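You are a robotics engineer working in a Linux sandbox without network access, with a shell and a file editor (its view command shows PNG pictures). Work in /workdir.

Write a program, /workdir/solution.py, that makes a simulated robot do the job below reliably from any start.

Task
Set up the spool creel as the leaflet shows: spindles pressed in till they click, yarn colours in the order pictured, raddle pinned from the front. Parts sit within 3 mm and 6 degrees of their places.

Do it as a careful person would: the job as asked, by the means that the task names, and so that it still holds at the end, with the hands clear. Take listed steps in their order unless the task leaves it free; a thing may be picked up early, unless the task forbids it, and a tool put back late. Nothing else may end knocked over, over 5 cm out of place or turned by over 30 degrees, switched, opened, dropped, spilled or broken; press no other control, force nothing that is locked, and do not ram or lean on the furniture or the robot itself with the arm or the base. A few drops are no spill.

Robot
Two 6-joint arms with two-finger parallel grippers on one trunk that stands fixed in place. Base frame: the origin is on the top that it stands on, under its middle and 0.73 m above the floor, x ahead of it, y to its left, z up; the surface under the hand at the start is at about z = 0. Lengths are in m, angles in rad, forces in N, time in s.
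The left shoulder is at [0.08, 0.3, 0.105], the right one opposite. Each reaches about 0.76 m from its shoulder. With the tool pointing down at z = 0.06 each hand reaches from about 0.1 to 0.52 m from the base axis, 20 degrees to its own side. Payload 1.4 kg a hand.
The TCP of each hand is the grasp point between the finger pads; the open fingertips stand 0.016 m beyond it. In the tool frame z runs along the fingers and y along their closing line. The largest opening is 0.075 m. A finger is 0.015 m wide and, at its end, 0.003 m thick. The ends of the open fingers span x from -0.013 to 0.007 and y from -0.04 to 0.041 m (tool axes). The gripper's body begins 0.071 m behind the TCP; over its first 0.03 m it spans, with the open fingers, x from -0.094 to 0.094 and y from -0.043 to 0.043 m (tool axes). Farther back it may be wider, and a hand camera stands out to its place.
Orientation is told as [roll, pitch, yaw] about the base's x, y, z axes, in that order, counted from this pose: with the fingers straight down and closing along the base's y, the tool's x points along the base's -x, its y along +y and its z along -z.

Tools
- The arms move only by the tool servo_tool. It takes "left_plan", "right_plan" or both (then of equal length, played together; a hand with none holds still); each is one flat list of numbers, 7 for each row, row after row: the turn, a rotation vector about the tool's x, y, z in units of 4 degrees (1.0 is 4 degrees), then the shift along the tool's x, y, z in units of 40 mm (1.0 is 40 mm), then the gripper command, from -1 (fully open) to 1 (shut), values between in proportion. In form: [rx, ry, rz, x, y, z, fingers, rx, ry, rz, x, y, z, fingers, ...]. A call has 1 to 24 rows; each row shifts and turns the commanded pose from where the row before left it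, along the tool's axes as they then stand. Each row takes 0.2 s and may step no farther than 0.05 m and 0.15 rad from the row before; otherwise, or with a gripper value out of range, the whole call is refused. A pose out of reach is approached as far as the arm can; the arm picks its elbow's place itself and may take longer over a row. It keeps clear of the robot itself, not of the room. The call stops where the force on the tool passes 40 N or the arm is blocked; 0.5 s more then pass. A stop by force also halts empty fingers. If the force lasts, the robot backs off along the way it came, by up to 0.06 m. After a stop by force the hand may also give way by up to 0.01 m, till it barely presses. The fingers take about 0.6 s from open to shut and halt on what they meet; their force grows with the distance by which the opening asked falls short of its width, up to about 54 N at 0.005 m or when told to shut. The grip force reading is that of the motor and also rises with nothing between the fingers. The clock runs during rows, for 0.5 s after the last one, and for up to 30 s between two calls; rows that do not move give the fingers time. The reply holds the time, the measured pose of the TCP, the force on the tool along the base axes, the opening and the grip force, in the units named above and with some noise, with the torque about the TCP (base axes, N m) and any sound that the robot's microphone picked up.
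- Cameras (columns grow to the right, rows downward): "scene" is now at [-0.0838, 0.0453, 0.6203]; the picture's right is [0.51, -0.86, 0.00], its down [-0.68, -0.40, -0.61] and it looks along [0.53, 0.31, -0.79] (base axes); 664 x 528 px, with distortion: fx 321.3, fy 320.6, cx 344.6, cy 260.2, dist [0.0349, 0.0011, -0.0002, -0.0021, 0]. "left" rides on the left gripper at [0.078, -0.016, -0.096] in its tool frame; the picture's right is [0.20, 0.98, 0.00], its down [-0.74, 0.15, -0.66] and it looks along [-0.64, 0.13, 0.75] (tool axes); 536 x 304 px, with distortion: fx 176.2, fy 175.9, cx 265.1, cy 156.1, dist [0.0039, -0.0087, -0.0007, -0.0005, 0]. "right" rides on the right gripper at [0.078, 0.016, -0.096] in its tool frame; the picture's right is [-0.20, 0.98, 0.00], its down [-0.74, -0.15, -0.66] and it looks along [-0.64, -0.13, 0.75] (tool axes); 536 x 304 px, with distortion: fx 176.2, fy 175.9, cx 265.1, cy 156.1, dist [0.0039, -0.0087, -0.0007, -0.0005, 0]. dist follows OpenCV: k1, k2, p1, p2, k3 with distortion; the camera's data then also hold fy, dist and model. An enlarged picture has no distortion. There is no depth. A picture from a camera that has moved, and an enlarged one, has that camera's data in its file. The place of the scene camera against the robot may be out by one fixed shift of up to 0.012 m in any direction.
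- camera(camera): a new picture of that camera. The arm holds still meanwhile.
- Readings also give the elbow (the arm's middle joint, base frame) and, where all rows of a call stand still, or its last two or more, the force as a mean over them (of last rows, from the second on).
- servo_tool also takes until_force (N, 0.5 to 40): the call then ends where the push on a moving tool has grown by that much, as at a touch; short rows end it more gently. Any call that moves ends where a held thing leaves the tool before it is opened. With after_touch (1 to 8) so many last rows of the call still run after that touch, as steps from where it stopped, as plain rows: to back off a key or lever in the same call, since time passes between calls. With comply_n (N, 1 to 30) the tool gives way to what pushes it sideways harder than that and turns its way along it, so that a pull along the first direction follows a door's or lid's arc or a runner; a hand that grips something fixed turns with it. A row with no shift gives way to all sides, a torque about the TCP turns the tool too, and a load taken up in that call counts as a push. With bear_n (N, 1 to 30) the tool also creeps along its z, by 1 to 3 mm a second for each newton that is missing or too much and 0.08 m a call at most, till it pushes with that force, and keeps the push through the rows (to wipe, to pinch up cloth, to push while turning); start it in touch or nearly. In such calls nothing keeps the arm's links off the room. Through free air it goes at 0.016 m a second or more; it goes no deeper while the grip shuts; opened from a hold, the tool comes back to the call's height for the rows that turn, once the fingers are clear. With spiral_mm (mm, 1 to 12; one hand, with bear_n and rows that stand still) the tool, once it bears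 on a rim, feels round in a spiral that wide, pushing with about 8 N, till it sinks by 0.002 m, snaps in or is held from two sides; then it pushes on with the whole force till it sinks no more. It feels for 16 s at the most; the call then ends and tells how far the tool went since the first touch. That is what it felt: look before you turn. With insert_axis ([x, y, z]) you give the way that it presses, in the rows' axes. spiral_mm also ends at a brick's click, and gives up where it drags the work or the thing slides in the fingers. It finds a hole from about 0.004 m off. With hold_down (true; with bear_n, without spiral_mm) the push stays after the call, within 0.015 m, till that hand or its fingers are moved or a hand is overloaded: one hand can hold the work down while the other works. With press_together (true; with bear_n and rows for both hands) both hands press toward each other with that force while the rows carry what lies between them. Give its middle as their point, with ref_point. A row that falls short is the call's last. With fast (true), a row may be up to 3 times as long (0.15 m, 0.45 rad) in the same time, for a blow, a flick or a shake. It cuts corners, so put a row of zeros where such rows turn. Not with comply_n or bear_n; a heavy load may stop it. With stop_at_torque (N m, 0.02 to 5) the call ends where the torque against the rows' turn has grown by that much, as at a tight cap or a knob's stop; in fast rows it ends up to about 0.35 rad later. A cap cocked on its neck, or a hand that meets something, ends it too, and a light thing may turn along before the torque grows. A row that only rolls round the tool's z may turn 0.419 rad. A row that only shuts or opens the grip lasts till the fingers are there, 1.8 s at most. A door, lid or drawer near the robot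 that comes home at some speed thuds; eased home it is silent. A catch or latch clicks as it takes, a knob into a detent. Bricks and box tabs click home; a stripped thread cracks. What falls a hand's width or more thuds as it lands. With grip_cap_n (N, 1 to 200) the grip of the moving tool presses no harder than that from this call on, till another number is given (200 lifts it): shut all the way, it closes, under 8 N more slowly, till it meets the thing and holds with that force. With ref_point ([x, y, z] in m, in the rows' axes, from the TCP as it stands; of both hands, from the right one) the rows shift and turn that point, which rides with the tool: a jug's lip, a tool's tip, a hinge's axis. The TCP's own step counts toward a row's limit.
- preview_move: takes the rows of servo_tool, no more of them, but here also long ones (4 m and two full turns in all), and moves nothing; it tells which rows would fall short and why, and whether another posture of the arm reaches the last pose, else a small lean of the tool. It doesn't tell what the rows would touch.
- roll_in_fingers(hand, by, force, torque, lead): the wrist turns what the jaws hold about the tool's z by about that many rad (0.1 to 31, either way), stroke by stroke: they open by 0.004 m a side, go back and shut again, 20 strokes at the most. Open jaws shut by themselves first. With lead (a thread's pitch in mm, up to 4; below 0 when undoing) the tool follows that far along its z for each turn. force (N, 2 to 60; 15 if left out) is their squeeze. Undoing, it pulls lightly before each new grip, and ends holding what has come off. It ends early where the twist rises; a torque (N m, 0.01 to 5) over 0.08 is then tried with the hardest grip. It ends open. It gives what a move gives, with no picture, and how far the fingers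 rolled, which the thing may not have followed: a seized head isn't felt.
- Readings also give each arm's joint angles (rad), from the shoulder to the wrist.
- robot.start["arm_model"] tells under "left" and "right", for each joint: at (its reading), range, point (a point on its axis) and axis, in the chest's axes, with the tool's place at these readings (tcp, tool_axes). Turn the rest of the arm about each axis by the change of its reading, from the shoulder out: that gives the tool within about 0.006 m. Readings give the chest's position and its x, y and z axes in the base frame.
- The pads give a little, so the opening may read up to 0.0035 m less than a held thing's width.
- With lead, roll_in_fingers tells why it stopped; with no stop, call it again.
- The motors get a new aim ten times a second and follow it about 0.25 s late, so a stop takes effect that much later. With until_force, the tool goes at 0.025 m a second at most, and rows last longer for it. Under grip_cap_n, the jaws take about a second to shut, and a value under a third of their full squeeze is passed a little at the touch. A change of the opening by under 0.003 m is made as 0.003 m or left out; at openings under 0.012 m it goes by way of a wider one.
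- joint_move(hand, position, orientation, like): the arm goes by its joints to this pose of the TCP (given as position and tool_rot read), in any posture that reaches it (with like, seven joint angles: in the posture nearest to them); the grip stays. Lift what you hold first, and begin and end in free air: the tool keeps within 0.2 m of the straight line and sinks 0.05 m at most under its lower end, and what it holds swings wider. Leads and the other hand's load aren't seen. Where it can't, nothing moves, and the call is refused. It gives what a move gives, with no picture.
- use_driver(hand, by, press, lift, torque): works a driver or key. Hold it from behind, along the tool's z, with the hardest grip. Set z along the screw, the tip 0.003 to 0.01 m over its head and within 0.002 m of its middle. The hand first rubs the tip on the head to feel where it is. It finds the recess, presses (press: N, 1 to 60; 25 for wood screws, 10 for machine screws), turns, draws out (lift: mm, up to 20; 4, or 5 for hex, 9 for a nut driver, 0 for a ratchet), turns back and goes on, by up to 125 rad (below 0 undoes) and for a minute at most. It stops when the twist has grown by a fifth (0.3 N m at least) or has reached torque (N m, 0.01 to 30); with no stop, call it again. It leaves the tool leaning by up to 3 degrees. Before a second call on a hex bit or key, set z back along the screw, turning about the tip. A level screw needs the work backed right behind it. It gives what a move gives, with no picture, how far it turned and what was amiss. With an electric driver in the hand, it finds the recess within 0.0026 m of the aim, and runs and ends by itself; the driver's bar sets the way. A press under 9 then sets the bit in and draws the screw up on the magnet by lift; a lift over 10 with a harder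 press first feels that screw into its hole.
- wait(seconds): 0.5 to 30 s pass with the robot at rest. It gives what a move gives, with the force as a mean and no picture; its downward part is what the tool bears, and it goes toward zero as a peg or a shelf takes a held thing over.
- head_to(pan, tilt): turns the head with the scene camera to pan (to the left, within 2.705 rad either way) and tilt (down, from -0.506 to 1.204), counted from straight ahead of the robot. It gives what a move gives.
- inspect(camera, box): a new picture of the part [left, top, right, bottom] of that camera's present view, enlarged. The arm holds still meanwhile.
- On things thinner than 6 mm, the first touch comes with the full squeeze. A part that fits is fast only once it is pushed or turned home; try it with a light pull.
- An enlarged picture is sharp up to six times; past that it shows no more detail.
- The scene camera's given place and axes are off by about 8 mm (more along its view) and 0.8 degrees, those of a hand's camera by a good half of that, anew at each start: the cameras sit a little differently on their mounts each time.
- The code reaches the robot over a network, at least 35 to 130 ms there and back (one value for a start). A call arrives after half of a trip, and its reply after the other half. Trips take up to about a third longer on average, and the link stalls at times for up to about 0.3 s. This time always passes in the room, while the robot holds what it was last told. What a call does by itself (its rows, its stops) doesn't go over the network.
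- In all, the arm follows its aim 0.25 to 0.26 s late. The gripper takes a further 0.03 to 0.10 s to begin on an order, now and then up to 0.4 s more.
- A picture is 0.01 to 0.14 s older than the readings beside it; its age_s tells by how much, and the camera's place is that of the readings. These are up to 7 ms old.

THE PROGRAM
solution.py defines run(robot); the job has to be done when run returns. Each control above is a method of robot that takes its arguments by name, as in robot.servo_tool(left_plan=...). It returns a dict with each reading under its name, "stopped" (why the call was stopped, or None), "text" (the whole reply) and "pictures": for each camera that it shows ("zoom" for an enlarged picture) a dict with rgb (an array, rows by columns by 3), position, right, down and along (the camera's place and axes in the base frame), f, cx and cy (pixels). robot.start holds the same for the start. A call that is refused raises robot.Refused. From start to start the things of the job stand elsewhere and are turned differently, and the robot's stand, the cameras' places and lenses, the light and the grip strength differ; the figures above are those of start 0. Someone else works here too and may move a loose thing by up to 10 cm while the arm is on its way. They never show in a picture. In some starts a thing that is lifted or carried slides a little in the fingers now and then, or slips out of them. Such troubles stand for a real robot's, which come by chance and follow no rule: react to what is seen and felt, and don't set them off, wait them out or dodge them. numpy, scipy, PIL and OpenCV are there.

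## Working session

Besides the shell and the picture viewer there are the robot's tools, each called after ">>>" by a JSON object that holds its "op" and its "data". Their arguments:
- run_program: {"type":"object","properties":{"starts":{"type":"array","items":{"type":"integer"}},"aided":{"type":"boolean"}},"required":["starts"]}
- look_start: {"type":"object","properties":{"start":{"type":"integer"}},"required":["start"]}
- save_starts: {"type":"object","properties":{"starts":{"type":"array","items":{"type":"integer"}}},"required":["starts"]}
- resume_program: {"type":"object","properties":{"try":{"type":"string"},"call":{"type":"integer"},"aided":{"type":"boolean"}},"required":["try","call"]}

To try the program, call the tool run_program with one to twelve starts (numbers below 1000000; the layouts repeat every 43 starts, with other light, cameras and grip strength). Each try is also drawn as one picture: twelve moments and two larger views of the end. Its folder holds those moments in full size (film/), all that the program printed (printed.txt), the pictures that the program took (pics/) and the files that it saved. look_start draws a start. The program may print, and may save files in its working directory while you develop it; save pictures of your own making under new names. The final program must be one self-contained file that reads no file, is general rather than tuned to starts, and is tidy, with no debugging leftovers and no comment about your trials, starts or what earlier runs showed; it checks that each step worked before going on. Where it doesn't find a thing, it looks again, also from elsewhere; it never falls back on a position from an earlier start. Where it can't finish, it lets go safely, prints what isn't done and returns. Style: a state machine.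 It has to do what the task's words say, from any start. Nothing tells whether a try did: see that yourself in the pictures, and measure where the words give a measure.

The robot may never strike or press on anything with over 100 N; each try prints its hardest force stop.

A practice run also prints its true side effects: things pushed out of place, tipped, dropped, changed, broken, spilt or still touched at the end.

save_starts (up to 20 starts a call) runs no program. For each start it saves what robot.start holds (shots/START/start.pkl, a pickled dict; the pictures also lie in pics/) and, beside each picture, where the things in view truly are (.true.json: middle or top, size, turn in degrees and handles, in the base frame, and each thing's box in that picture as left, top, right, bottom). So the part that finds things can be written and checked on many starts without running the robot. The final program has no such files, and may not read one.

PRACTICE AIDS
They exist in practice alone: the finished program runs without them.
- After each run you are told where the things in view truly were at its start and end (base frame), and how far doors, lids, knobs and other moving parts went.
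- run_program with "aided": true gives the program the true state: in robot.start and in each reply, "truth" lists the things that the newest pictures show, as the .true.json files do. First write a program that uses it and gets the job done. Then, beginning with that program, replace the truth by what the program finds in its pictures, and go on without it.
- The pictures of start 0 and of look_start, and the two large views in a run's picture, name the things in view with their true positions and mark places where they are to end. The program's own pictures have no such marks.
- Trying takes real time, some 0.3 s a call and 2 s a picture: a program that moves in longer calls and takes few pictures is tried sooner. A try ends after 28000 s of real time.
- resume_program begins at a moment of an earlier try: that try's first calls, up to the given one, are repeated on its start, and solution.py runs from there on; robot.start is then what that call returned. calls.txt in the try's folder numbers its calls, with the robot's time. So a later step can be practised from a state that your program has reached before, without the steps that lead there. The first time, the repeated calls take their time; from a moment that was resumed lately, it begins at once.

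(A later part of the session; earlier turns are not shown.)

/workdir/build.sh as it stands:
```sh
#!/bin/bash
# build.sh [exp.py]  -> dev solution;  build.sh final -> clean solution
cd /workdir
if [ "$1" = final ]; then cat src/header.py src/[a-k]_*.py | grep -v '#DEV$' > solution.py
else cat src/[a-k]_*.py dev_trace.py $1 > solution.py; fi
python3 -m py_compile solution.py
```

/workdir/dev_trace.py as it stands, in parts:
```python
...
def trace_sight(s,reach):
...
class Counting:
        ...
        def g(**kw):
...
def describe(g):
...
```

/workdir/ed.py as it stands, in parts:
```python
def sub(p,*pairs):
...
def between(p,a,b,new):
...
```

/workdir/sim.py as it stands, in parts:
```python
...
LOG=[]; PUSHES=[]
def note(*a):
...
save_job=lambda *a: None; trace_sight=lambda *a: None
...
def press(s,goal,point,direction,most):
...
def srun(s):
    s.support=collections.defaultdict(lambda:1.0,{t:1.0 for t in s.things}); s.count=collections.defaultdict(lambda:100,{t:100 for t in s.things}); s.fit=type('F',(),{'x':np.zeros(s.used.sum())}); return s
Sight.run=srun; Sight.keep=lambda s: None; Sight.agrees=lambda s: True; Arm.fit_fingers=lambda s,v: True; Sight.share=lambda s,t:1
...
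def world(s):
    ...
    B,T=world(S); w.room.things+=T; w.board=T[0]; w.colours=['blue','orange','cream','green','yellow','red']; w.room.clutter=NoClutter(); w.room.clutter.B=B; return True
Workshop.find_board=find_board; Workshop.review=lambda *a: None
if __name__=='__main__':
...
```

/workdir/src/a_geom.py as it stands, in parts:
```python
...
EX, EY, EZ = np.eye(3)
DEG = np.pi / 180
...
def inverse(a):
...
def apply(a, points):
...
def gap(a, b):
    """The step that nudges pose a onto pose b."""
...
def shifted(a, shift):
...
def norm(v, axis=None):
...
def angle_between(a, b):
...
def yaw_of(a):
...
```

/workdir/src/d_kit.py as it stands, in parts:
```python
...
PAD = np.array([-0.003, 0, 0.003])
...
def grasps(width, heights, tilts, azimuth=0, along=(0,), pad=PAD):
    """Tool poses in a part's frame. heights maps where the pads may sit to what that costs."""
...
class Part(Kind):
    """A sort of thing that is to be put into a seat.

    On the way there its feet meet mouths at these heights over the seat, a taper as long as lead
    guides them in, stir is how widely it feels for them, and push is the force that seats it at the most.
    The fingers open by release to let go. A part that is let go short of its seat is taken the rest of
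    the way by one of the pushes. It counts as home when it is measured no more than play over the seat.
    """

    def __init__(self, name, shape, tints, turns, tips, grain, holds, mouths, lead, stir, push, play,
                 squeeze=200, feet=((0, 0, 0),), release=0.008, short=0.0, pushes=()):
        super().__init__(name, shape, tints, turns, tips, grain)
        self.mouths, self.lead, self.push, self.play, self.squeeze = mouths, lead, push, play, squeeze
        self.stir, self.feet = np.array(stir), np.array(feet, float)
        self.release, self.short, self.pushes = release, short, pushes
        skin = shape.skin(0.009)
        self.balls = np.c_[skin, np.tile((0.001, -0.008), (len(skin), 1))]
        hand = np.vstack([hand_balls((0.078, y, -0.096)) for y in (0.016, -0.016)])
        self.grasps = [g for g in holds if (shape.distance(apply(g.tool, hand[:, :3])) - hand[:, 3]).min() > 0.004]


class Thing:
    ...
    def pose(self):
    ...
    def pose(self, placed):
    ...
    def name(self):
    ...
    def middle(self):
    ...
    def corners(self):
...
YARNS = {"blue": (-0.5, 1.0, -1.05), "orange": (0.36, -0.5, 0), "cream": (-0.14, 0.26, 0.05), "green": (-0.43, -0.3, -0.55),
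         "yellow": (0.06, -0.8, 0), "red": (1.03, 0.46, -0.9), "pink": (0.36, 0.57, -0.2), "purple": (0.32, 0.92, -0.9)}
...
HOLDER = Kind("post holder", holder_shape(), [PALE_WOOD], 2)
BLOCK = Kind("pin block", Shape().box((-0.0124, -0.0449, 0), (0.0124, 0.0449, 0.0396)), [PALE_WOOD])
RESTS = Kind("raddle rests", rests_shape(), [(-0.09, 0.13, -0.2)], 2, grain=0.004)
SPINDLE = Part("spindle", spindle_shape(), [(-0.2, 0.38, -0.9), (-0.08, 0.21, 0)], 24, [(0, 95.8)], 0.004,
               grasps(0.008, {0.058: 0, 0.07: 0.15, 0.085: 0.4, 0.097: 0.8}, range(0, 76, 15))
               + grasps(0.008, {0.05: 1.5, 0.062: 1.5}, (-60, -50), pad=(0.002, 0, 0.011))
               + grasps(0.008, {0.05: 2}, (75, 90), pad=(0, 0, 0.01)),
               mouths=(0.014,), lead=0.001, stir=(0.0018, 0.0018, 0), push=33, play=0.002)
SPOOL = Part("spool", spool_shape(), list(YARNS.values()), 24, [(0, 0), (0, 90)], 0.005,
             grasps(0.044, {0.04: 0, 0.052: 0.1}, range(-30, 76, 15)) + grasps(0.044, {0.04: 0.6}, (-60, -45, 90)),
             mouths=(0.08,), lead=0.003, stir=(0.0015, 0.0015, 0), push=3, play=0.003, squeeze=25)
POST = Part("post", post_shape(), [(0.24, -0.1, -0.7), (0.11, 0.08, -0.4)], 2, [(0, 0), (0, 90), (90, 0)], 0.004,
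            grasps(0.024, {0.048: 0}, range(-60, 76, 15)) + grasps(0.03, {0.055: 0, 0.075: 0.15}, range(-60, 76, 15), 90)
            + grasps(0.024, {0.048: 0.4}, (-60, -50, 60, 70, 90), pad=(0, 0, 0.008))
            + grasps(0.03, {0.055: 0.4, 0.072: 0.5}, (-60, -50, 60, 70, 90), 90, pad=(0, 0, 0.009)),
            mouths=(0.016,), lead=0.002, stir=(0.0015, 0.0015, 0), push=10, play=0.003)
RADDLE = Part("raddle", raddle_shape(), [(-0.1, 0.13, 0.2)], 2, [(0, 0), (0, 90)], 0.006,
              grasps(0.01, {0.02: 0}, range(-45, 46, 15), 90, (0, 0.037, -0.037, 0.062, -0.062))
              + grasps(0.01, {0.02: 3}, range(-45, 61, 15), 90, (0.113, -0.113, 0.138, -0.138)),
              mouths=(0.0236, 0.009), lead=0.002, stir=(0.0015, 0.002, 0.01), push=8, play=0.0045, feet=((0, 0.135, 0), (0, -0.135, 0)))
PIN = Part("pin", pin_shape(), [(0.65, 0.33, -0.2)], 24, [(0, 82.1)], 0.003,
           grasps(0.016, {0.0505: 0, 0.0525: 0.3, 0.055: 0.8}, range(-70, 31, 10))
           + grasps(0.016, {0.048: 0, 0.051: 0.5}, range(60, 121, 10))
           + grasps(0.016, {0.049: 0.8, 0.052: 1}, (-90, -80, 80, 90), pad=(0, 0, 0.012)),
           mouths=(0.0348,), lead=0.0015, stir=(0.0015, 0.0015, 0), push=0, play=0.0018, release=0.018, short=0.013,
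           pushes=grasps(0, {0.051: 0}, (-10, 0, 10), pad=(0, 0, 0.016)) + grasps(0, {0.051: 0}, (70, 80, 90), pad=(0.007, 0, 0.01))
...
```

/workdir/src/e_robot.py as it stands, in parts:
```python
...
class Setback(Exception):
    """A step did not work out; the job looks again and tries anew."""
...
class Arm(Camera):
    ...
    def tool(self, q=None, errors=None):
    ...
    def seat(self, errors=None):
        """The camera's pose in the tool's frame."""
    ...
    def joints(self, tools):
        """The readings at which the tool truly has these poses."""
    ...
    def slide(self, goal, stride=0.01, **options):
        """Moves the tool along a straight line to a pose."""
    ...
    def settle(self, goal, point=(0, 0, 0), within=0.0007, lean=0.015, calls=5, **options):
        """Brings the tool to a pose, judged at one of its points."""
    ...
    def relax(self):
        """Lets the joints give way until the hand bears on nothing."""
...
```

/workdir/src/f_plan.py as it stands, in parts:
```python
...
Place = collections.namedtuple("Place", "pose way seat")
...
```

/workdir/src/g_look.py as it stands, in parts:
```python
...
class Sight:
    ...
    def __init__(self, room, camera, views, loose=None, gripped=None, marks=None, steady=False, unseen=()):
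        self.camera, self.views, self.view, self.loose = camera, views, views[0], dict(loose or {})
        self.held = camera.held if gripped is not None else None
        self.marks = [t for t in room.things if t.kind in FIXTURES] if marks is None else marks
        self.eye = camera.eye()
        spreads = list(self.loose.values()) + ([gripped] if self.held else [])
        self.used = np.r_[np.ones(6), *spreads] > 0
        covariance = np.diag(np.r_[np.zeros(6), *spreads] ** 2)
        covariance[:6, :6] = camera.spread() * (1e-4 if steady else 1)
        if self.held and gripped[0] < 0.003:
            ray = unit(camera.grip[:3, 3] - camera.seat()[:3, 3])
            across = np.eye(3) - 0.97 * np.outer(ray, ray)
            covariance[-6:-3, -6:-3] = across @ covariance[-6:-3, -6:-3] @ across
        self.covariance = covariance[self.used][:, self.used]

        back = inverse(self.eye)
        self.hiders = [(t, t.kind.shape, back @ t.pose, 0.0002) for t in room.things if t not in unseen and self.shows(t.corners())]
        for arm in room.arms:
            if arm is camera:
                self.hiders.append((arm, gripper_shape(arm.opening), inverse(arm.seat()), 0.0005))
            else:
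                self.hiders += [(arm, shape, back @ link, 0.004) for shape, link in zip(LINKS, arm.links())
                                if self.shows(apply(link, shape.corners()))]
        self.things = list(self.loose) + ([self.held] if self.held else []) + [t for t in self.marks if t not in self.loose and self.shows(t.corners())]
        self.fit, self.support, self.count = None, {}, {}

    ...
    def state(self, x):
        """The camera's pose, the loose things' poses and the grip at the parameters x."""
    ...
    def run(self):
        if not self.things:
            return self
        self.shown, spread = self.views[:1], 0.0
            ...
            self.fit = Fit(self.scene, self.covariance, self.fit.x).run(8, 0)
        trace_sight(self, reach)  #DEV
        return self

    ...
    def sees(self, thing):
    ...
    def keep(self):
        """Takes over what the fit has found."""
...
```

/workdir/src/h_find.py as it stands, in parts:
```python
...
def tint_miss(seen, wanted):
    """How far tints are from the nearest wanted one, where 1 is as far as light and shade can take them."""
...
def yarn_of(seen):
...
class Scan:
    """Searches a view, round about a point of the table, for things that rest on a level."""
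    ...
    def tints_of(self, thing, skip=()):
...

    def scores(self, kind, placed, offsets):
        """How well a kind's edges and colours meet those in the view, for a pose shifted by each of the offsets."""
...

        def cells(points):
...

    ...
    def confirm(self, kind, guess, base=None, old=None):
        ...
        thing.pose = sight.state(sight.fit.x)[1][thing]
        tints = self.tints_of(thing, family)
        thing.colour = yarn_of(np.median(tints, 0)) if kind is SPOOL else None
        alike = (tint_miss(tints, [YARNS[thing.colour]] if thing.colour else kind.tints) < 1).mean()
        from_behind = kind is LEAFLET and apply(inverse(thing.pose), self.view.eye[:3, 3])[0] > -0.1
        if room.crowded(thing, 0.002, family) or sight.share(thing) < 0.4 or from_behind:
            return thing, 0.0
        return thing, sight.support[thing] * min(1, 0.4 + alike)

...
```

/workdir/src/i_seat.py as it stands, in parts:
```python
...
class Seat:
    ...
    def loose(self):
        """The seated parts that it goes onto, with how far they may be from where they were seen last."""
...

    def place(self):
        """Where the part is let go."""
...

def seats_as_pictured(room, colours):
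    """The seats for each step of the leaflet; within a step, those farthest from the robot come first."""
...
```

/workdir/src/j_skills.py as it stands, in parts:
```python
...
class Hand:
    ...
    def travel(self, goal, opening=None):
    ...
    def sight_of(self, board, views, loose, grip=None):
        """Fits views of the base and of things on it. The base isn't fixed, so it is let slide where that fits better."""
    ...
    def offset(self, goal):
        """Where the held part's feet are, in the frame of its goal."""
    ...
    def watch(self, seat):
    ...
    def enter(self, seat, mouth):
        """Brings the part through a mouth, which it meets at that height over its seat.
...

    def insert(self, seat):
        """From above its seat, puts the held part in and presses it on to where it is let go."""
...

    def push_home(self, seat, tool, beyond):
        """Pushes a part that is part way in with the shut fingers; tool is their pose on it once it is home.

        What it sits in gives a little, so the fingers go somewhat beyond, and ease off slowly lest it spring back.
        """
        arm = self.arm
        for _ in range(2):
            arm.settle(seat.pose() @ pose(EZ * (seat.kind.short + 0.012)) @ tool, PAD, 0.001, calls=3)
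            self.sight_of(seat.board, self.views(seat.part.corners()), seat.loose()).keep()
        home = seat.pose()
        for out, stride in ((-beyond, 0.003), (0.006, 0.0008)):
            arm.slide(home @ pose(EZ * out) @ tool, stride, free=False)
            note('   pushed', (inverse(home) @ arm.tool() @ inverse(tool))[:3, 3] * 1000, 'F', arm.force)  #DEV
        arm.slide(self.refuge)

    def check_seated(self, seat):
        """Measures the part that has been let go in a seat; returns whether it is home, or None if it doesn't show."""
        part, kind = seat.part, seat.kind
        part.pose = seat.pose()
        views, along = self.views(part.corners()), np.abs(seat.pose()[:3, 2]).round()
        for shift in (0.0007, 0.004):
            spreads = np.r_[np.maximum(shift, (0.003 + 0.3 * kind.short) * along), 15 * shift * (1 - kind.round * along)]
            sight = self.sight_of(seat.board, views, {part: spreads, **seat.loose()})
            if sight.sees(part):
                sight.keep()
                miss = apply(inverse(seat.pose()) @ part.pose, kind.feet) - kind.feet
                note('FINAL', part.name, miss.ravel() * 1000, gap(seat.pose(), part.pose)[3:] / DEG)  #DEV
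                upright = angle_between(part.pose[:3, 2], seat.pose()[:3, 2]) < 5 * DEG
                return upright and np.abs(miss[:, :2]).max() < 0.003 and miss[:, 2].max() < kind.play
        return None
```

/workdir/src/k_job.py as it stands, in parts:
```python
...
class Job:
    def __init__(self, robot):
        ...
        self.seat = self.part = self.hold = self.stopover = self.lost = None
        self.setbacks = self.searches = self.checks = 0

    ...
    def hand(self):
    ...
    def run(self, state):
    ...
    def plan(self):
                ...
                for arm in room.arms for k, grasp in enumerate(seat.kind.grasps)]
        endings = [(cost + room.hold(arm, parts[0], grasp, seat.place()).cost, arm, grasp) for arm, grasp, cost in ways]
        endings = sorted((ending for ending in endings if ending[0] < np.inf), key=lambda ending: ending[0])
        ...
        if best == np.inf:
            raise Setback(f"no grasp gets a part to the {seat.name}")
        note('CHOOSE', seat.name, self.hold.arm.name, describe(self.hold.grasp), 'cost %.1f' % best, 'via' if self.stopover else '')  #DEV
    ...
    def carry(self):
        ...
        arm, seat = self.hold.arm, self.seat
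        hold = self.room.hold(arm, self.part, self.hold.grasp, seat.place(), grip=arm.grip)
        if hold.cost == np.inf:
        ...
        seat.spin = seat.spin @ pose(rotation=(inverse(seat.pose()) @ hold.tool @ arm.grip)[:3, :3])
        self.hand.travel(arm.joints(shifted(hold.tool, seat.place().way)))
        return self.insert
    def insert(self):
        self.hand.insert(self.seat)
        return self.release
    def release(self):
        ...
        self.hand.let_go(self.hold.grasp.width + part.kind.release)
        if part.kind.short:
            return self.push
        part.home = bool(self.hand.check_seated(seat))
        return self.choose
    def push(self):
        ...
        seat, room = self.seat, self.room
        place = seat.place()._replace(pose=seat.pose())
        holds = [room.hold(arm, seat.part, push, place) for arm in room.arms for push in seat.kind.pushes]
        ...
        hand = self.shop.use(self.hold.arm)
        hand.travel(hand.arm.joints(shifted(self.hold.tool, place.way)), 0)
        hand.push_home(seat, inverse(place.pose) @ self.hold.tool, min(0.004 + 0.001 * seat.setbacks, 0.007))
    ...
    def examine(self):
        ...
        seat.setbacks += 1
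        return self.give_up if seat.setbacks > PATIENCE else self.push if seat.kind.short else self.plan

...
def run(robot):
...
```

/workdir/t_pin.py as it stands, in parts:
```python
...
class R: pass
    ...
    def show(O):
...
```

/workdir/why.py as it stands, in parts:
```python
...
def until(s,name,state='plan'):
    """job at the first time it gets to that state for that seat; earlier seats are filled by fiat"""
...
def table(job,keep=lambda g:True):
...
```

```bash
cd /workdir && cat > /tmp/e1.py <<'EOF'
from ed import *
sub('src/d_kit.py',
'''    The fingers open by release to let go. A part that is let go short of its seat is taken the rest of
    the way by one of the pushes. It counts as home when it is measured no more than play over the seat.
''','''    The fingers open by release to let go. Where they can't follow it all the way, it is let go at another of
    the stops and one of the pushes does the rest. It is home when it is measured no more than play over the seat.
''',
'release=0.008, short=0.0, pushes=()','release=0.008, stops=(0,), pushes=()',
'self.release, self.short, self.pushes = release, short, pushes','self.release, self.stops, self.pushes = release, stops, pushes',
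'mouths=(0.0348,), lead=0.0015, stir=(0.0015, 0.0015, 0), push=0, play=0.0018, release=0.018, short=0.013,',
'mouths=(0.0348, 0.0249, 0.0145), lead=0.0015, stir=(0.0015, 0.0015, 0), push=0, play=0.0028, release=0.018, stops=(0.0015, 0.008),')
between('src/i_seat.py','    def place(self):','def seats_as_pictured','''    def place(self, stop):
        """Where the part is let go, so far short of home."""
        home = self.pose()
        return Place(home @ pose(EZ * stop), home[:3, 2] * (self.kind.mouths[0] + 0.015 - stop), [self.board] + [seat.part for seat in self.under])

    def hold(self, arm, part, grasp, grip=None):
        """The best way to bring a part here with a grasp, and the stop at which it is let go."""
        for rank, stop in enumerate(self.kind.stops):
            hold = self.room.hold(arm, part, grasp, self.place(stop), grip=grip)
            if hold.cost < np.inf:
                break
        return hold._replace(cost=hold.cost + 5 * rank), stop


''')
sub('src/g_look.py',
'self.fit, self.support, self.count = None, {}, {}','self.fit, self.support, self.close_support, self.count = None, {}, {}, {}',
'''        trace_sight(self, reach)  #DEV
''','''        self.close_support = dict(zip(self.things, self.fit.support[-len(self.things):]))
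        trace_sight(self, reach)  #DEV
''')
sub('src/h_find.py',
'''    def scores(self, kind''','''    def suits(self, thing, skip=()):
        """A weight from 0.4 to 1 for how well the view's colours at a thing suit it."""
        wanted = [YARNS[thing.colour]] if thing.colour else thing.kind.tints
        return min(1, 0.4 + (tint_miss(self.tints_of(thing, skip), wanted) < 1).mean())

    def scores(self, kind''',
'''        tints = self.tints_of(thing, family)
        thing.colour = yarn_of(np.median(tints, 0)) if kind is SPOOL else None
        alike = (tint_miss(tints, [YARNS[thing.colour]] if thing.colour else kind.tints) < 1).mean()
''','''        thing.colour = yarn_of(np.median(self.tints_of(thing, family), 0)) if kind is SPOOL else None
''',
'sight.support[thing] * min(1, 0.4 + alike)','sight.support[thing] * self.suits(thing, family)')
between('src/j_skills.py','    def insert(self, seat):','    def push_home','''    def insert(self, seat, stop):
        """From above its seat, puts the held part in and presses it on to the stop where it is let go."""
        arm, kind = self.arm, self.arm.held.kind
        self.watch(seat)
        arm.clicked = False
        for mouth in kind.mouths:
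            self.enter(seat, mouth)
        goal = seat.pose()
        end = shifted(arm.tool(), -goal[:3, 2] * (self.offset(goal)[:, 2].mean() - stop + 0.003 * (not kind.push)))
        arm.slide(end, 0.005 if kind.push else 0.002, free=False)
        if kind.push and not arm.clicked:
            arm.press(end, arm.grip[:3, 3], -goal[:3, 2], kind.push)
        arm.relax()
        if kind is SPINDLE and arm.clicked:
            return
        self.watch(seat)
        if kind is SPINDLE or self.offset(seat.pose())[:, 2].max() > stop + 0.006:
            raise Setback(f"the {arm.held.name} doesn't go home")

''')
s=open('src/j_skills.py').read(); s=s[:s.index('    def push_home')]+'''    def push_home(self, seat, tool, beyond):
        """Pushes a part that is part way in with the shut fingers; tool is their pose on it once it is home.

        What it sits in gives a little, so the fingers go somewhat beyond, and ease off slowly lest it spring back.
        """
        arm, out = self.arm, apply(inverse(seat.pose()), seat.part.pose[:3, 3])[2]
        for _ in range(2):
            arm.settle(seat.pose() @ pose(EZ * (out + 0.008)) @ tool, PAD, 0.001, calls=3)
            self.sight_of(seat.board, self.views(seat.part.corners()), seat.loose()).keep()
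        home = seat.pose()
        for out, stride in ((-beyond, 0.002), (0.006, 0.0008)):
            arm.slide(home @ pose(EZ * out) @ tool, stride, free=False)
            note('   pushed', (inverse(home) @ arm.tool() @ inverse(tool))[:3, 3] * 1000, 'F', arm.force)  #DEV
        arm.slide(self.refuge)

    def check_seated(self, seat):
        """Measures the part that has been let go in a seat; returns whether it is home, or None if it doesn't show."""
        part, kind, home = seat.part, seat.kind, seat.pose()
        views, along = self.views(apply(home, np.vstack([kind.corners, kind.corners + EZ * 0.01]))), np.abs(home[:3, 2]).round()
        trace_check(self, seat, views)  #DEV
        scan, rated = Scan(self.room, self.arm, views[0], home[:3, 3], 0.2), []
        for out, shift in ((0, 0.0007), (0.005, 0.001), (0.01, 0.001), (0.015, 0.001), (0.02, 0.001), (0, 0.004)):
            part.pose = guess = home @ pose(EZ * out)
            spreads = np.r_[np.maximum(shift, 0.0025 * along), 15 * shift * (1 - kind.round * along)]
            sight = self.sight_of(seat.board, views, {part: spreads, **seat.loose()})
            part.pose = sight.state(sight.fit.x)[1][part]
            if sight.sees(part) and apply(inverse(home), part.pose[:3, 3])[2] > -0.003:
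                rated.append((sight.close_support[part] * scan.suits(part), guess, sight))
                note('   hyp', out, '%.2f %.2f' % (sight.close_support[part], scan.suits(part)), apply(inverse(home), part.pose[:3, 3]) * 1000)  #DEV
                if rated[-1][0] > 0.7:
                    break
        rating, part.pose, sight = max(rated, key=lambda entry: entry[0], default=(0, home, None))
        if rating < 0.3:
            return None
        sight.keep()
        miss = apply(inverse(seat.pose()) @ part.pose, kind.feet) - kind.feet
        note('FINAL', part.name, '%.2f' % rating, miss.ravel() * 1000, gap(seat.pose(), part.pose)[3:] / DEG)  #DEV
        upright = angle_between(part.pose[:3, 2], seat.pose()[:3, 2]) < 5 * DEG
        return upright and np.abs(miss[:, :2]).max() < 0.003 and miss[:, 2].max() < kind.play
'''
open('src/j_skills.py','w').write(s)
sub('src/k_job.py',
'self.setbacks = self.searches = self.checks = 0','self.stop = self.setbacks = self.checks = 0',
'room.hold(arm, parts[0], grasp, seat.place()).cost','seat.hold(arm, parts[0], grasp)[0].cost',
'hold = self.room.hold(arm, self.part, self.hold.grasp, seat.place(), grip=arm.grip)','hold, self.stop = seat.hold(arm, self.part, self.hold.grasp, arm.grip)',
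'self.hand.travel(arm.joints(shifted(hold.tool, seat.place().way)))','self.hand.travel(arm.joints(shifted(hold.tool, seat.place(self.stop).way)))',
'self.hand.insert(self.seat)','self.hand.insert(self.seat, self.stop)',
'''        if part.kind.short:
            return self.push
''','''        if part.kind.pushes:
            return self.examine
''',
'place = seat.place()._replace(pose=seat.pose())','place = seat.place(0)',
'hand.travel(hand.arm.joints(shifted(self.hold.tool, place.way)), 0)','hand.travel(hand.arm.joints(shifted(self.hold.tool, 0.7 * place.way)), 0)',
'self.push if seat.kind.short else','self.push if seat.kind.pushes else')
EOF
python3 /tmp/e1.py; cat ed.py
cat >> dev_trace.py <<'EOF'
def trace_check(hand,seat,views):
    if JOB and seat.kind is PIN:
        JOB[0].dbg=(hand,seat,[(v.rgb,v.f,v.centre,v.eye) for v in views]); save_job(JOB[0],JOB[0].survey,'cs'); del JOB[0].dbg
EOF
cat > exp12.py <<'EOF'
_seats=seats_as_pictured
def seats_as_pictured(b,c): return _seats(b,c)[2:]
STOP=lambda job,state: job.setbacks>3
EOF
grep -n "check_seated\|Scan" sim.py; sed -i 's/^Workshop.find_board=find_board;/Scan.__init__=lambda *a: None; Scan.suits=lambda *a: 1; Workshop.find_board=find_board;/; s/s.fit=type/s.close_support=s.support; s.fit=type/' sim.py; ./build.sh; time ./simall.sh
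```

```text
def sub(p,*pairs):
    p='/workdir/src/'+p; s=open(p).read()
    for a,b in zip(pairs[::2],pairs[1::2]):
        assert a in s,(p,a)
        s=s.replace(a,b)
    open(p,'w').write(s)
def between(p,a,b,new):
    p='/workdir/src/'+p; s=open(p).read(); i=s.index(a); j=s.index(b,i) if b else len(s); open(p,'w').write(s[:i]+new+s[j:])
2 13s sim584 Not done: right post, raddle, left pin, right pin !(plan: NG right post)x9
3 33s sim798 Not done: right pin Lpin:l90/12.7via Lpin:r-80/7.6 !(plan: NG right pin)x9
5 13s sim603 Not done: left post, raddle, left pin, right pin orange:l-0/5.3via !(plan: NG left post)x9
6 18s sim704 Not done: left pin !(plan: NG left pin)x9
8 17s sim770 The creel is set up. orange:l-0/5.6via raddle:l-15/6.2
13 30s sim755 Not done: right pin !(plan: NG right pin)x9
15 17s sim619 Not done: right post, raddle, left pin, right pin Lpost:r-0/3.3via !(plan: NG right post)x9
16 32s sim822 Not done: right pin Lpin:l90/12.7via Lpin:r-80/7.6 !(plan: NG right pin)x9
17 15s sim537 Not done: right post, raddle, left pin, right pin !(plan: NG right post)x9
19 32s sim774 Not done: right pin Lpin:l90/12.7via Lpin:r-80/7.6 !(plan: NG right pin)x9
25 33s sim786 Not done: left pin !(plan: NG left pin)x9 Rpin:l110/12.7via
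27 20s sim758 Not done: left pin !(plan: NG left pin)x9
28 16s sim592 Not done: raddle, left pin, right pin !(plan: NG raddle)x9
32 18s sim616 Not done: raddle, left pin, right pin !(plan: NG raddle)x9
33 32s sim755 Not done: right pin Lpin:l90/12.7via Lpin:r-80/7.6 !(plan: NG right pin)x9
35 66s sim694 Not done: left pin, right pin !(plan: NG left pin)x9 !(plan: NG right pin)x8
36 12s sim553 Not done: right post, raddle, left pin, right pin !(plan: NG right post)x9
37 32s sim780 Not done: right pin Lpin:l90/12.7via Lpin:r-80/7.6 !(plan: NG right pin)x9
38 32s sim791 Not done: right pin Lpin:l90/12.7via Lpin:r-80/7.6 !(plan: NG right pin)x9
39 12s sim554 Not done: right post, raddle, left pin, right pin !(plan: NG right post)x9
40 19s sim826 The creel is set up. Rpin:l100/12.2via
41 27s sim826 The creel is set up. raddle:r15/10.3via Lpin:l-50/11.2via !(push: the fingertips can't get at the left pin)
42 69s sim712 Not done: left pin, right pin raddle:l30/10.4via !(plan: NG left pin)x9 !(plan: NG right pin)x8
ok: 23Traceback (most recent call last):
  File "/tmp/e1.py", line 2, in <module>
    sub('src/d_kit.py',
    ~~~^^^^^^^^^^^^^^^^
    '''    The fingers open by release to let go. A part that is let go short of its seat is taken the rest of
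    ^^^^^^^^^^^^^^^^^^^^^^^^^^^^^^^^^^^^^^^^^^^^^^^^^^^^^^^^^^^^^^^^^^^^^^^^^^^^^^^^^^^^^^^^^^^^^^^^^^^^^^^^^^
    ...<6 lines>...
    'mouths=(0.0348,), lead=0.0015, stir=(0.0015, 0.0015, 0), push=0, play=0.0018, release=0.018, short=0.013,',
    ^^^^^^^^^^^^^^^^^^^^^^^^^^^^^^^^^^^^^^^^^^^^^^^^^^^^^^^^^^^^^^^^^^^^^^^^^^^^^^^^^^^^^^^^^^^^^^^^^^^^^^^^^^^^
    'mouths=(0.0348, 0.0249, 0.0145), lead=0.0015, stir=(0.0015, 0.0015, 0), push=0, play=0.0028, release=0.018, stops=(0.0015, 0.008),')
    ^^^^^^^^^^^^^^^^^^^^^^^^^^^^^^^^^^^^^^^^^^^^^^^^^^^^^^^^^^^^^^^^^^^^^^^^^^^^^^^^^^^^^^^^^^^^^^^^^^^^^^^^^^^^^^^^^^^^^^^^^^^^^^^^^^^^^
  File "/workdir/ed.py", line 2, in sub
    p='/workdir/src/'+p; s=open(p).read()
                           ~~~~^^^
FileNotFoundError: [Errno 2] No such file or directory: '/workdir/src/src/d_kit.py'

real	8m17.778s
user	15m0.987s
sys	0m1.004s
```

```bash
cd /workdir && sed -i "s#sub('src/#sub('#; s#between('src/#between('#" /tmp/e1.py && PYTHONPATH=/workdir python3 /tmp/e1.py && ./build.sh && cat why.py stub.py && python3 - <<'EOF'
import sys
sys.argv=['x']
exec(open('/workdir/sim.py').read().split("if __name__")[0])
for s in range(43):
    B,T=world(s); o=[]
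    for t in T:
        if t.kind in (BLOCK,HOLDER,RESTS) or (t.kind in (POST,PIN,RADDLE) and not t.base and not (t.kind is RADDLE and any(u.kind is RESTS and norm(u.middle-t.middle)<.04 for u in T))): o.append('%s(%d,%d,%d)%s'%(t.kind.name.split()[-1][:4],*(t.middle[:2]*1000),yaw_of(t.pose)/DEG,'L'*int(abs(t.pose[2,2])<.5)))
    print(s,'B(%d,%d)'%tuple(B[:2,3]*1000),' '.join(o))
EOF
```

```text
__name__='x'; exec(open('/workdir/sim.py').read())
def until(s,name,state='plan'):
    """job at the first time it gets to that state for that seat; earlier seats are filled by fiat"""
    global S; S=s; r=Robot(s); job=r.job=Job(r); job.survey(); job.steps=seats_as_pictured(job.room,job.shop.colours)
    for a in job.room.arms: a.calibrated=True
    for seat in job.seats:
        if seat.name==name: job.seat=seat; return job
        p=min(filter(seat.takes,job.room.things),key=lambda p:norm(p.middle-seat.pose()[:3,3])-p.pose[2,2]); p.sit_in(job.shop.board); p.pose=seat.pose(); p.home=True
def culprit(room,arm,q,opening,load=None,skip=(),seats=()):
    q=np.atleast_2d(q); base=room.clearance(arm,q,opening,load,skip,seats).min()
    free=room.clearance(arm,q,opening,load,room.things,seats).min()
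    if free<=base+1e-6: return 'table/self %.1f'%(base*1000)
    return '%s %.1f'%(min((t for t in room.things if t not in skip),key=lambda t:room.clearance(arm,q,opening,load,[u for u in room.things if u is not t],seats).min()).name,base*1000)
def reasons(room,arm,part,grasp,place,picking):
    grip=inverse(grasp.tool); opening=grasp.width+(SLACK if picking else part.kind.release)
    tools=place.pose@part.kind.turns@inverse(grip); out=[]
    for tool in tools:
        q=arm.joints(np.array([tool@pose(-EZ*STANDOFF*s) for s in(0,.3,.6,1)]+[shifted(tool,place.way*s) for s in (0,.3,.6,1)]))
        if joint_room(q).min()<0.04:
            m=np.minimum(q-JOINT_LOW,JOINT_HIGH-q); out.append((-1+joint_room(q).min(),'far' if np.isnan(q).any() else 'j%d %.2f'%(m.min(0).argmin(),m.min()))); continue
        a=room.clearance(arm,q[:4],opening,skip=[part]).min(); b=room.clearance(arm,q[4:],grasp.width,(part.kind,grip),[part],place.seat).min()
        out.append((min(a,b),culprit(room,arm,q[:4],opening,skip=[part]) if a<b else 'laden '+culprit(room,arm,q[4:],grasp.width,(part.kind,grip),[part],place.seat)))
    return max(out)[1]
def table(job,keep=lambda g:True):
    seat,room=job.seat,job.room; parts=list(filter(seat.takes,room.things))[:2]
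    print('parts',[(p.middle*1000).round() for p in parts],'seat',(seat.pose()[:3,3]*1000).round())
    for arm in room.arms:
        for g in filter(keep,seat.kind.grasps):
            R=[reasons(room,arm,parts[0],g,seat.place(),False)]+[reasons(room,arm,p,g,source_of(p,room),True) for p in parts]
            if any(r!='far' for r in R): print(arm.name[0],describe(g),'|',' | '.join(R))
import json,pickle
def truth(s):
    T={}
    for c in ['scene','left','right']:
        for t in json.load(open(f'/workdir/shots/{s%43}/pics/000_{c}.true.json'))['things']: T[(t['name'],tuple(t['centre']))]=t
    return list(T.values())
def true_things(s):
    T=truth(s); s%=43
    pin=[t['centre'] for t in T if t['name']=='locking pin']
    bx=pin[0][0]+0.062; by=round((pin[0][1]+0.353-0.01)/0.05)*0.05+0.01 if len(pin)==2 or s!=99 else 0
    B=flat_pose(bx,by)
    out=[Thing(k,B@flat_pose(x,y)) for k,x,y in [(BOARD,0,0),(RACK,.055,-.3),(RACK,.125,-.3),(HOLDER,-.065,-.2575),(BLOCK,-.0575,-.38),(RESTS,.15,0)]]
    out+=[Thing(SPINDLE,B@flat_pose(x,y,0,0.004)) for x in (.055,.125) for y in (-.23,-.3,-.37)]
    out+=[Thing(PIN,B@pose((-0.0368,y,0.028),turn(EY*-92*DEG))) for y in (-.353,-.407)]
    for t in T:
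        c=np.array(t['centre'])
        if 'warp' in t['name']: out.append(Thing(SPOOL,flat_pose(c[0],c[1]))); out[-1].colour=t['name'].split()[0]
        if 'raddle' in t['name']: out.append(Thing(RADDLE,flat_pose(c[0],c[1],(t['yaw']+90)*DEG,c[2]-0.025)))
        if 'post' in t['name'] and t['tilt']==0: out.append(Thing(POST,flat_pose(c[0],c[1],(t['yaw']+90)*DEG)))
    return B,out
0 B(308,360) hold(243,102,0) bloc(250,-19,0) rest(457,360,0) post(450,-89,169) post(247,-87,-134)
1 B(258,310) hold(193,52,0) bloc(200,-69,0) rest(408,310,0) post(126,35,-50) post(252,-169,93) radd(385,350,-1)
2 B(308,210) hold(243,-47,0) bloc(250,-169,0) rest(457,210,0) post(575,-84,-108) post(331,10,25)L
3 B(308,160) hold(243,-97,0) bloc(250,-219,0) rest(457,160,0) post(159,114,159) post(298,-115,-9)
4 B(308,360) hold(243,102,0) bloc(250,-19,0) rest(457,360,0) post(424,-80,-14) post(168,125,-35)
5 B(208,210) hold(143,-47,0) bloc(150,-169,0) rest(358,210,0) post(13,162,-17) post(320,-264,90)
6 B(258,210) hold(193,-47,0) bloc(200,-169,0) rest(408,210,0) post(136,137,-4) post(46,110,110)
7 B(308,360) hold(243,102,0) bloc(250,-19,0) rest(457,360,0) post(148,-29,142) post(166,361,36)
8 B(308,260) hold(243,2,0) bloc(250,-120,0) rest(457,260,0) post(168,119,66) post(91,75,31) radd(421,227,0)
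9 B(308,-240) hold(243,-497,0) bloc(250,-620,0) rest(457,-240,0) post(152,-169,70) post(148,-426,-139)
10 B(308,260) hold(243,2,0) bloc(250,-120,0) rest(457,260,0) post(303,-31,59) post(336,-220,-12)
11 B(308,260) hold(243,2,0) bloc(250,-120,0) rest(457,260,0) post(302,-28,-41) post(139,198,-84)
12 B(258,310) hold(193,52,0) bloc(200,-69,0) rest(408,310,0) post(271,-162,84) post(457,16,-32)
13 B(308,-40) hold(243,-297,0) bloc(250,-420,0) rest(457,-40,0) post(131,-208,-102) post(118,-56,67) radd(497,-27,3)
14 B(308,360) hold(243,102,0) bloc(250,-19,0) rest(457,360,0) post(313,25,-32) post(309,113,35)
15 B(308,110) hold(243,-147,0) bloc(250,-270,0) rest(457,110,0) post(320,-298,2) post(318,-83,94)L
16 B(308,160) hold(243,-97,0) bloc(250,-219,0) rest(457,160,0) post(340,-272,131) post(553,-126,12) radd(430,120,-2)
17 B(308,160) hold(243,-97,0) bloc(250,-219,0) rest(457,160,0) post(201,-80,59) post(29,-87,111) radd(432,123,2)
18 B(308,360) hold(243,102,0) bloc(250,-19,0) rest(457,360,0) post(142,-8,39) post(54,127,34)
19 B(308,160) hold(243,-97,0) bloc(250,-219,0) rest(457,160,0) post(88,137,105) post(159,129,-96)
20 B(308,360) hold(243,102,0) bloc(250,-19,0) rest(457,360,0) post(220,-94,-25) post(428,-69,19)
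21 B(258,310) hold(193,52,0) bloc(200,-69,0) rest(408,310,0) post(420,-120,-57) post(462,72,-135)
22 B(308,360) hold(243,102,0) bloc(250,-19,0) rest(457,360,0) post(362,-103,91) post(314,15,39)
23 B(308,360) hold(243,102,0) bloc(250,-19,0) rest(457,360,0) post(483,-40,-70) post(203,86,79)
24 B(308,360) hold(243,102,0) bloc(250,-19,0) rest(457,360,0) post(114,93,132) post(553,123,-86)
25 B(308,110) hold(243,-147,0) bloc(250,-270,0) rest(457,110,0) post(277,-351,24) post(484,-196,178) radd(430,75,-1)
26 B(308,260) hold(243,2,0) bloc(250,-120,0) rest(457,260,0) post(286,22,-149) post(67,-114,119)
27 B(258,210) hold(193,-47,0) bloc(200,-169,0) rest(408,210,0) post(141,90,109) post(385,26,105)
28 B(308,360) hold(243,102,0) bloc(250,-19,0) rest(457,360,0) post(310,-78,-91) post(484,132,2) radd(420,361,-1)
29 B(308,360) hold(243,102,0) bloc(250,-19,0) rest(457,360,0) post(205,-106,-37) post(492,104,177) radd(502,361,-4)
30 B(308,360) hold(243,102,0) bloc(250,-19,0) rest(457,360,0) post(284,-102,-39) post(358,-81,-166)
31 B(308,260) hold(243,2,0) bloc(250,-120,0) rest(457,260,0) post(35,122,-120) post(534,-35,-29)
32 B(308,360) hold(243,102,0) bloc(250,-19,0) rest(457,360,0) post(303,5,-88) radd(420,398,-1) post(192,370,176)
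33 B(308,160) hold(243,-97,0) bloc(250,-219,0) rest(457,160,0) post(178,157,79) post(142,-206,-137)
34 B(258,310) hold(193,52,0) bloc(200,-69,0) rest(408,310,0) post(138,64,-156) post(136,-16,-55)
35 B(308,60) hold(243,-197,0) bloc(250,-320,0) rest(457,60,0) post(535,-214,160) post(184,-201,119)
36 B(308,360) hold(243,102,0) bloc(250,-19,0) rest(457,360,0) post(380,-92,24) post(141,38,-54)L
37 B(308,160) hold(243,-97,0) bloc(250,-219,0) rest(457,160,0) post(344,-327,-146) post(168,148,-177)
38 B(308,160) hold(243,-97,0) bloc(250,-219,0) rest(457,160,0) post(175,166,-4) post(356,-307,8)
39 B(308,360) hold(243,102,0) bloc(250,-19,0) rest(457,360,0) post(387,-107,66) post(99,428,59)
40 B(258,410) hold(193,152,0) bloc(200,30,0) rest(408,410,0) post(137,-74,-114) post(484,67,-91)
41 B(308,210) hold(243,-47,0) bloc(250,-169,0) rest(457,210,0) post(127,17,85) post(430,-229,11) radd(428,171,-2)
42 B(308,60) hold(243,-197,0) bloc(250,-320,0) rest(457,60,0) post(168,172,-56) post(44,-136,-167) radd(432,26,2)
```

```bash
cd /workdir && sed -i 's/seat.place(),False/seat.place(seat.kind.stops[-1]),False/' why.py && sed -i 's/seat.place()/seat.place(0.008*(seat.kind is PIN))/' ck.py && cat > /tmp/w1.py <<'EOF'
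import sys
sys.argv=['x']
exec(open('/workdir/why.py').read())
for s,n in ((3,'left pin'),(13,'left pin'),(35,'left pin')):
    job=until(s,n); print('==',s); table(job,lambda g:any('tilt %d '%t in describe(g) for t in (-90,-80,-70,70,90,100)) and apply(g.tool,PAD)[2]<0.0507)
EOF
python3 /tmp/w1.py | cut -c1-170
```

```text
== 3
parts [array([ 246., -193.,   27.]), array([ 246., -247.,   27.])] seat [266. 295.  81.]
l tilt -70 w16 at [ 0.  0. 50.] | laden table/self -13.1 | laden pin block -1.1 | laden table/self -4.3
l tilt 70 w16 at [ 0.  0. 48.] | j3 -0.14 | laden table/self -11.0 | laden table/self -28.0
l tilt 90 w16 at [ 0.  0. 48.] | j3 -0.18 | table/self 3.0 | laden table/self -10.4
l tilt 100 w16 at [ 0.  0. 48.] | j3 -0.22 | table/self 2.6 | laden table/self -6.6
l tilt -90 w16 at [ 9.  0. 46.] | raddle -4.1 | laden pin block -3.6 | pin block -9.0
l tilt -80 w16 at [ 9.  0. 48.] | laden table/self -2.5 | laden pin block -1.5 | pin block -5.4
l tilt -90 w16 at [ 9.  0. 49.] | raddle -5.0 | laden pin block -3.6 | pin block -8.9
l tilt -80 w16 at [ 9.  0. 51.] | laden table/self -2.7 | laden pin block -0.7 | pin block -5.3
r tilt -70 w16 at [ 0.  0. 50.] | raddle -5.8 | laden pin block -0.7 | pin block -3.7
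r tilt 70 w16 at [ 0.  0. 48.] | laden table/self -28.5 | laden table/self -17.7 | laden table/self -28.0
r tilt 90 w16 at [ 0.  0. 48.] | laden raddle -8.2 | laden table/self -73.7 | laden table/self -35.4
r tilt 100 w16 at [ 0.  0. 48.] | laden spindle 3.2 | laden table/self -23.4 | j3 -0.02
r tilt -90 w16 at [ 9.  0. 46.] | raddle -9.0 | laden pin block -2.9 | laden pin block -2.9
r tilt -80 w16 at [ 9.  0. 48.] | laden raddle -3.6 | laden pin block -1.2 | pin block -4.4
r tilt -90 w16 at [ 9.  0. 49.] | laden raddle -8.7 | laden pin block -2.1 | laden pin block -2.1
r tilt -80 w16 at [ 9.  0. 51.] | laden raddle -1.0 | pin block 1.3 | pin block -2.2
== 13
parts [array([ 246., -393.,   27.]), array([ 246., -447.,   27.])] seat [266.  95.  81.]
l tilt -70 w16 at [ 0.  0. 50.] | laden post 5.6 | table/self -36.4 | table/self -22.6
l tilt 70 w16 at [ 0.  0. 48.] | laden post 8.1 | laden table/self -31.0 | far
l tilt 90 w16 at [ 0.  0. 48.] | j5 -0.00 | laden table/self -27.2 | laden table/self -27.2
l tilt 100 w16 at [ 0.  0. 48.] | j3 -0.12 | laden table/self -15.5 | laden table/self -13.4
l tilt -90 w16 at [ 9.  0. 46.] | laden post 1.9 | laden table/self -27.2 | far
l tilt -80 w16 at [ 9.  0. 48.] | laden post 5.1 | post -40.1 | post -22.9
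l tilt -90 w16 at [ 9.  0. 49.] | laden post 3.3 | laden table/self -29.9 | j2 -0.02
l tilt -80 w16 at [ 9.  0. 51.] | laden post 6.9 | laden table/self -40.0 | laden pin block -20.4
r tilt -70 w16 at [ 0.  0. 50.] | laden post 4.4 | pin block -3.7 | laden pin block -0.7
r tilt 70 w16 at [ 0.  0. 48.] | laden table/self -0.1 | laden table/self -18.0 | pin block 1.2
r tilt 90 w16 at [ 0.  0. 48.] | laden post 11.2 | post -34.5 | pin block 4.2
r tilt 100 w16 at [ 0.  0. 48.] | laden post 9.5 | post -47.1 | laden table/self -72.6
r tilt -90 w16 at [ 9.  0. 46.] | laden raddle -4.0 | laden pin block -2.9 | laden pin block -2.9
r tilt -80 w16 at [ 9.  0. 48.] | raddle 1.4 | laden table/self -2.2 | laden pin block -1.2
r tilt -90 w16 at [ 9.  0. 49.] | raddle -5.0 | laden pin block -2.1 | laden pin block -2.1
r tilt -80 w16 at [ 9.  0. 51.] | raddle 2.7 | pin block -2.2 | pin block 1.3
== 35
parts [array([ 246., -293.,   27.]), array([ 246., -347.,   27.])] seat [266. 195.  81.]
l tilt -70 w16 at [ 0.  0. 50.] | laden post 4.4 | laden table/self -4.6 | laden table/self -26.7
l tilt 70 w16 at [ 0.  0. 48.] | laden table/self -5.6 | laden table/self -28.0 | laden table/self -32.3
l tilt 90 w16 at [ 0.  0. 48.] | j3 -0.06 | laden table/self -26.2 | laden table/self -27.2
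l tilt 100 w16 at [ 0.  0. 48.] | j3 -0.14 | laden table/self -11.6 | laden table/self -13.4
l tilt -90 w16 at [ 9.  0. 46.] | laden post 1.7 | laden pin block -3.6 | pin block -14.2
l tilt -80 w16 at [ 9.  0. 48.] | laden post 4.3 | laden pin block -1.5 | laden table/self -17.9
l tilt -90 w16 at [ 9.  0. 49.] | laden post 3.1 | laden pin block -3.6 | laden table/self -16.3
l tilt -80 w16 at [ 9.  0. 51.] | laden post 6.2 | laden pin block -0.7 | laden table/self -19.0
r tilt -70 w16 at [ 0.  0. 50.] | laden post 3.6 | laden table/self -14.3 | laden pin block -1.1
r tilt 70 w16 at [ 0.  0. 48.] | laden table/self -0.5 | laden table/self -36.2 | laden table/self -28.0
r tilt 90 w16 at [ 0.  0. 48.] | laden post 11.3 | j3 0.04 | laden table/self -35.1
r tilt 100 w16 at [ 0.  0. 48.] | laden post 9.5 | j3 -0.04 | j3 -0.03
r tilt -90 w16 at [ 9.  0. 46.] | laden raddle -4.0 | laden pin block -3.6 | laden pin block -4.6
r tilt -80 w16 at [ 9.  0. 48.] | raddle 1.4 | laden pin block -1.5 | laden pin block -1.5
r tilt -90 w16 at [ 9.  0. 49.] | laden raddle -5.2 | laden pin block -3.6 | laden pin block -4.6
r tilt -80 w16 at [ 9.  0. 51.] | raddle 2.7 | laden pin block -1.0 | laden pin block -1.0
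```

```bash
cd /workdir && cat > sim2.py <<'EOF'
"""planner only, from the posts on: python3 sim2.py S..."""
exec(open('/workdir/why.py').read())
PATIENCE=1
for s in [int(a) for a in sys.argv[1:] if a[0]!='-']:
    LOG.clear(); t0=time.time(); job=until(s,'left pin' if '-p' in sys.argv else 'left post'); out=io.StringIO()
    with contextlib.redirect_stdout(out): job.run(job.choose)
    bad=[l for l in LOG if '!' in l or 'via' in l or 'push' in l or float(l.split('/')[1])>6] if '-a' not in sys.argv else LOG
    print(s,'%.0fs'%(time.time()-t0),'OK' if 'set up' in out.getvalue() else 'FAIL',' '.join(k+('x%d'%n if n>1 else '') for k,n in collections.Counter(bad).items()).replace('no grasp gets a part to the','NG'),flush=True)
EOF
cat > sim2.sh <<'EOF'
#!/bin/bash
cd /workdir; F=$1; shift; L=${@:-$(seq 0 42)}; echo $L | tr ' ' '\n' | OMP_NUM_THREADS=1 xargs -P2 -n3 python3 sim2.py $F 2>&1 | sort -n | cut -c1-200
EOF
chmod +x sim2.sh
PYTHONPATH=. python3 - <<'EOF'
from ed import *
sub('d_kit.py','''           + grasps(0.016, {0.049: 0.8, 0.052: 1}, (-90, -80, 80, 90), pad=(0, 0, 0.012)),''',
'''           + grasps(0.016, {0.049: 0.8, 0.052: 1}, (-90, -80, 80, 90), pad=(0, 0, 0.012))
           + grasps(0.016, {0.055: 2}, (-80,), pad=(0, 0, 0.012)) + grasps(0.016, {0.0565: 4}, (-90, -85), pad=(0, 0, 0.012)),''')
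sub('i_seat.py','self.kind.mouths[0] + 0.015 - stop','self.kind.mouths[0] + 0.012 - stop')
EOF
./build.sh; time ./sim2.sh -p 0 1 2 3 8 6 9 13 15 35 40 5
```

```text
0 5s OK 
1 5s OK Lpin:l-70/7.8 Rpin:r100/7.4
2 4s OK Lpin:l-70/8.7
3 11s FAIL Lpin:r-80/15.8 !(plan: NG right pin)x2
5 12s FAIL !(plan: NG left pin)x2 Rpin:r-80/10.7 !(carry: there is no clear way)
6 5s FAIL !(plan: NG left pin)x2 Rpin:r100/6.8
8 5s OK 
9 4s OK Rpin:r-60/6.2
13 8s FAIL !(plan: NG right pin)x2
15 13s FAIL !(plan: NG left pin)x2 Rpin:l110/14.0via
35 13s FAIL !(plan: NG left pin)x2 Rpin:l110/13.8via
40 7s OK Lpin:l100/7.8 Rpin:r-80/9.4
real	0m54.663s
user	1m33.977s
sys	0m0.318s
```

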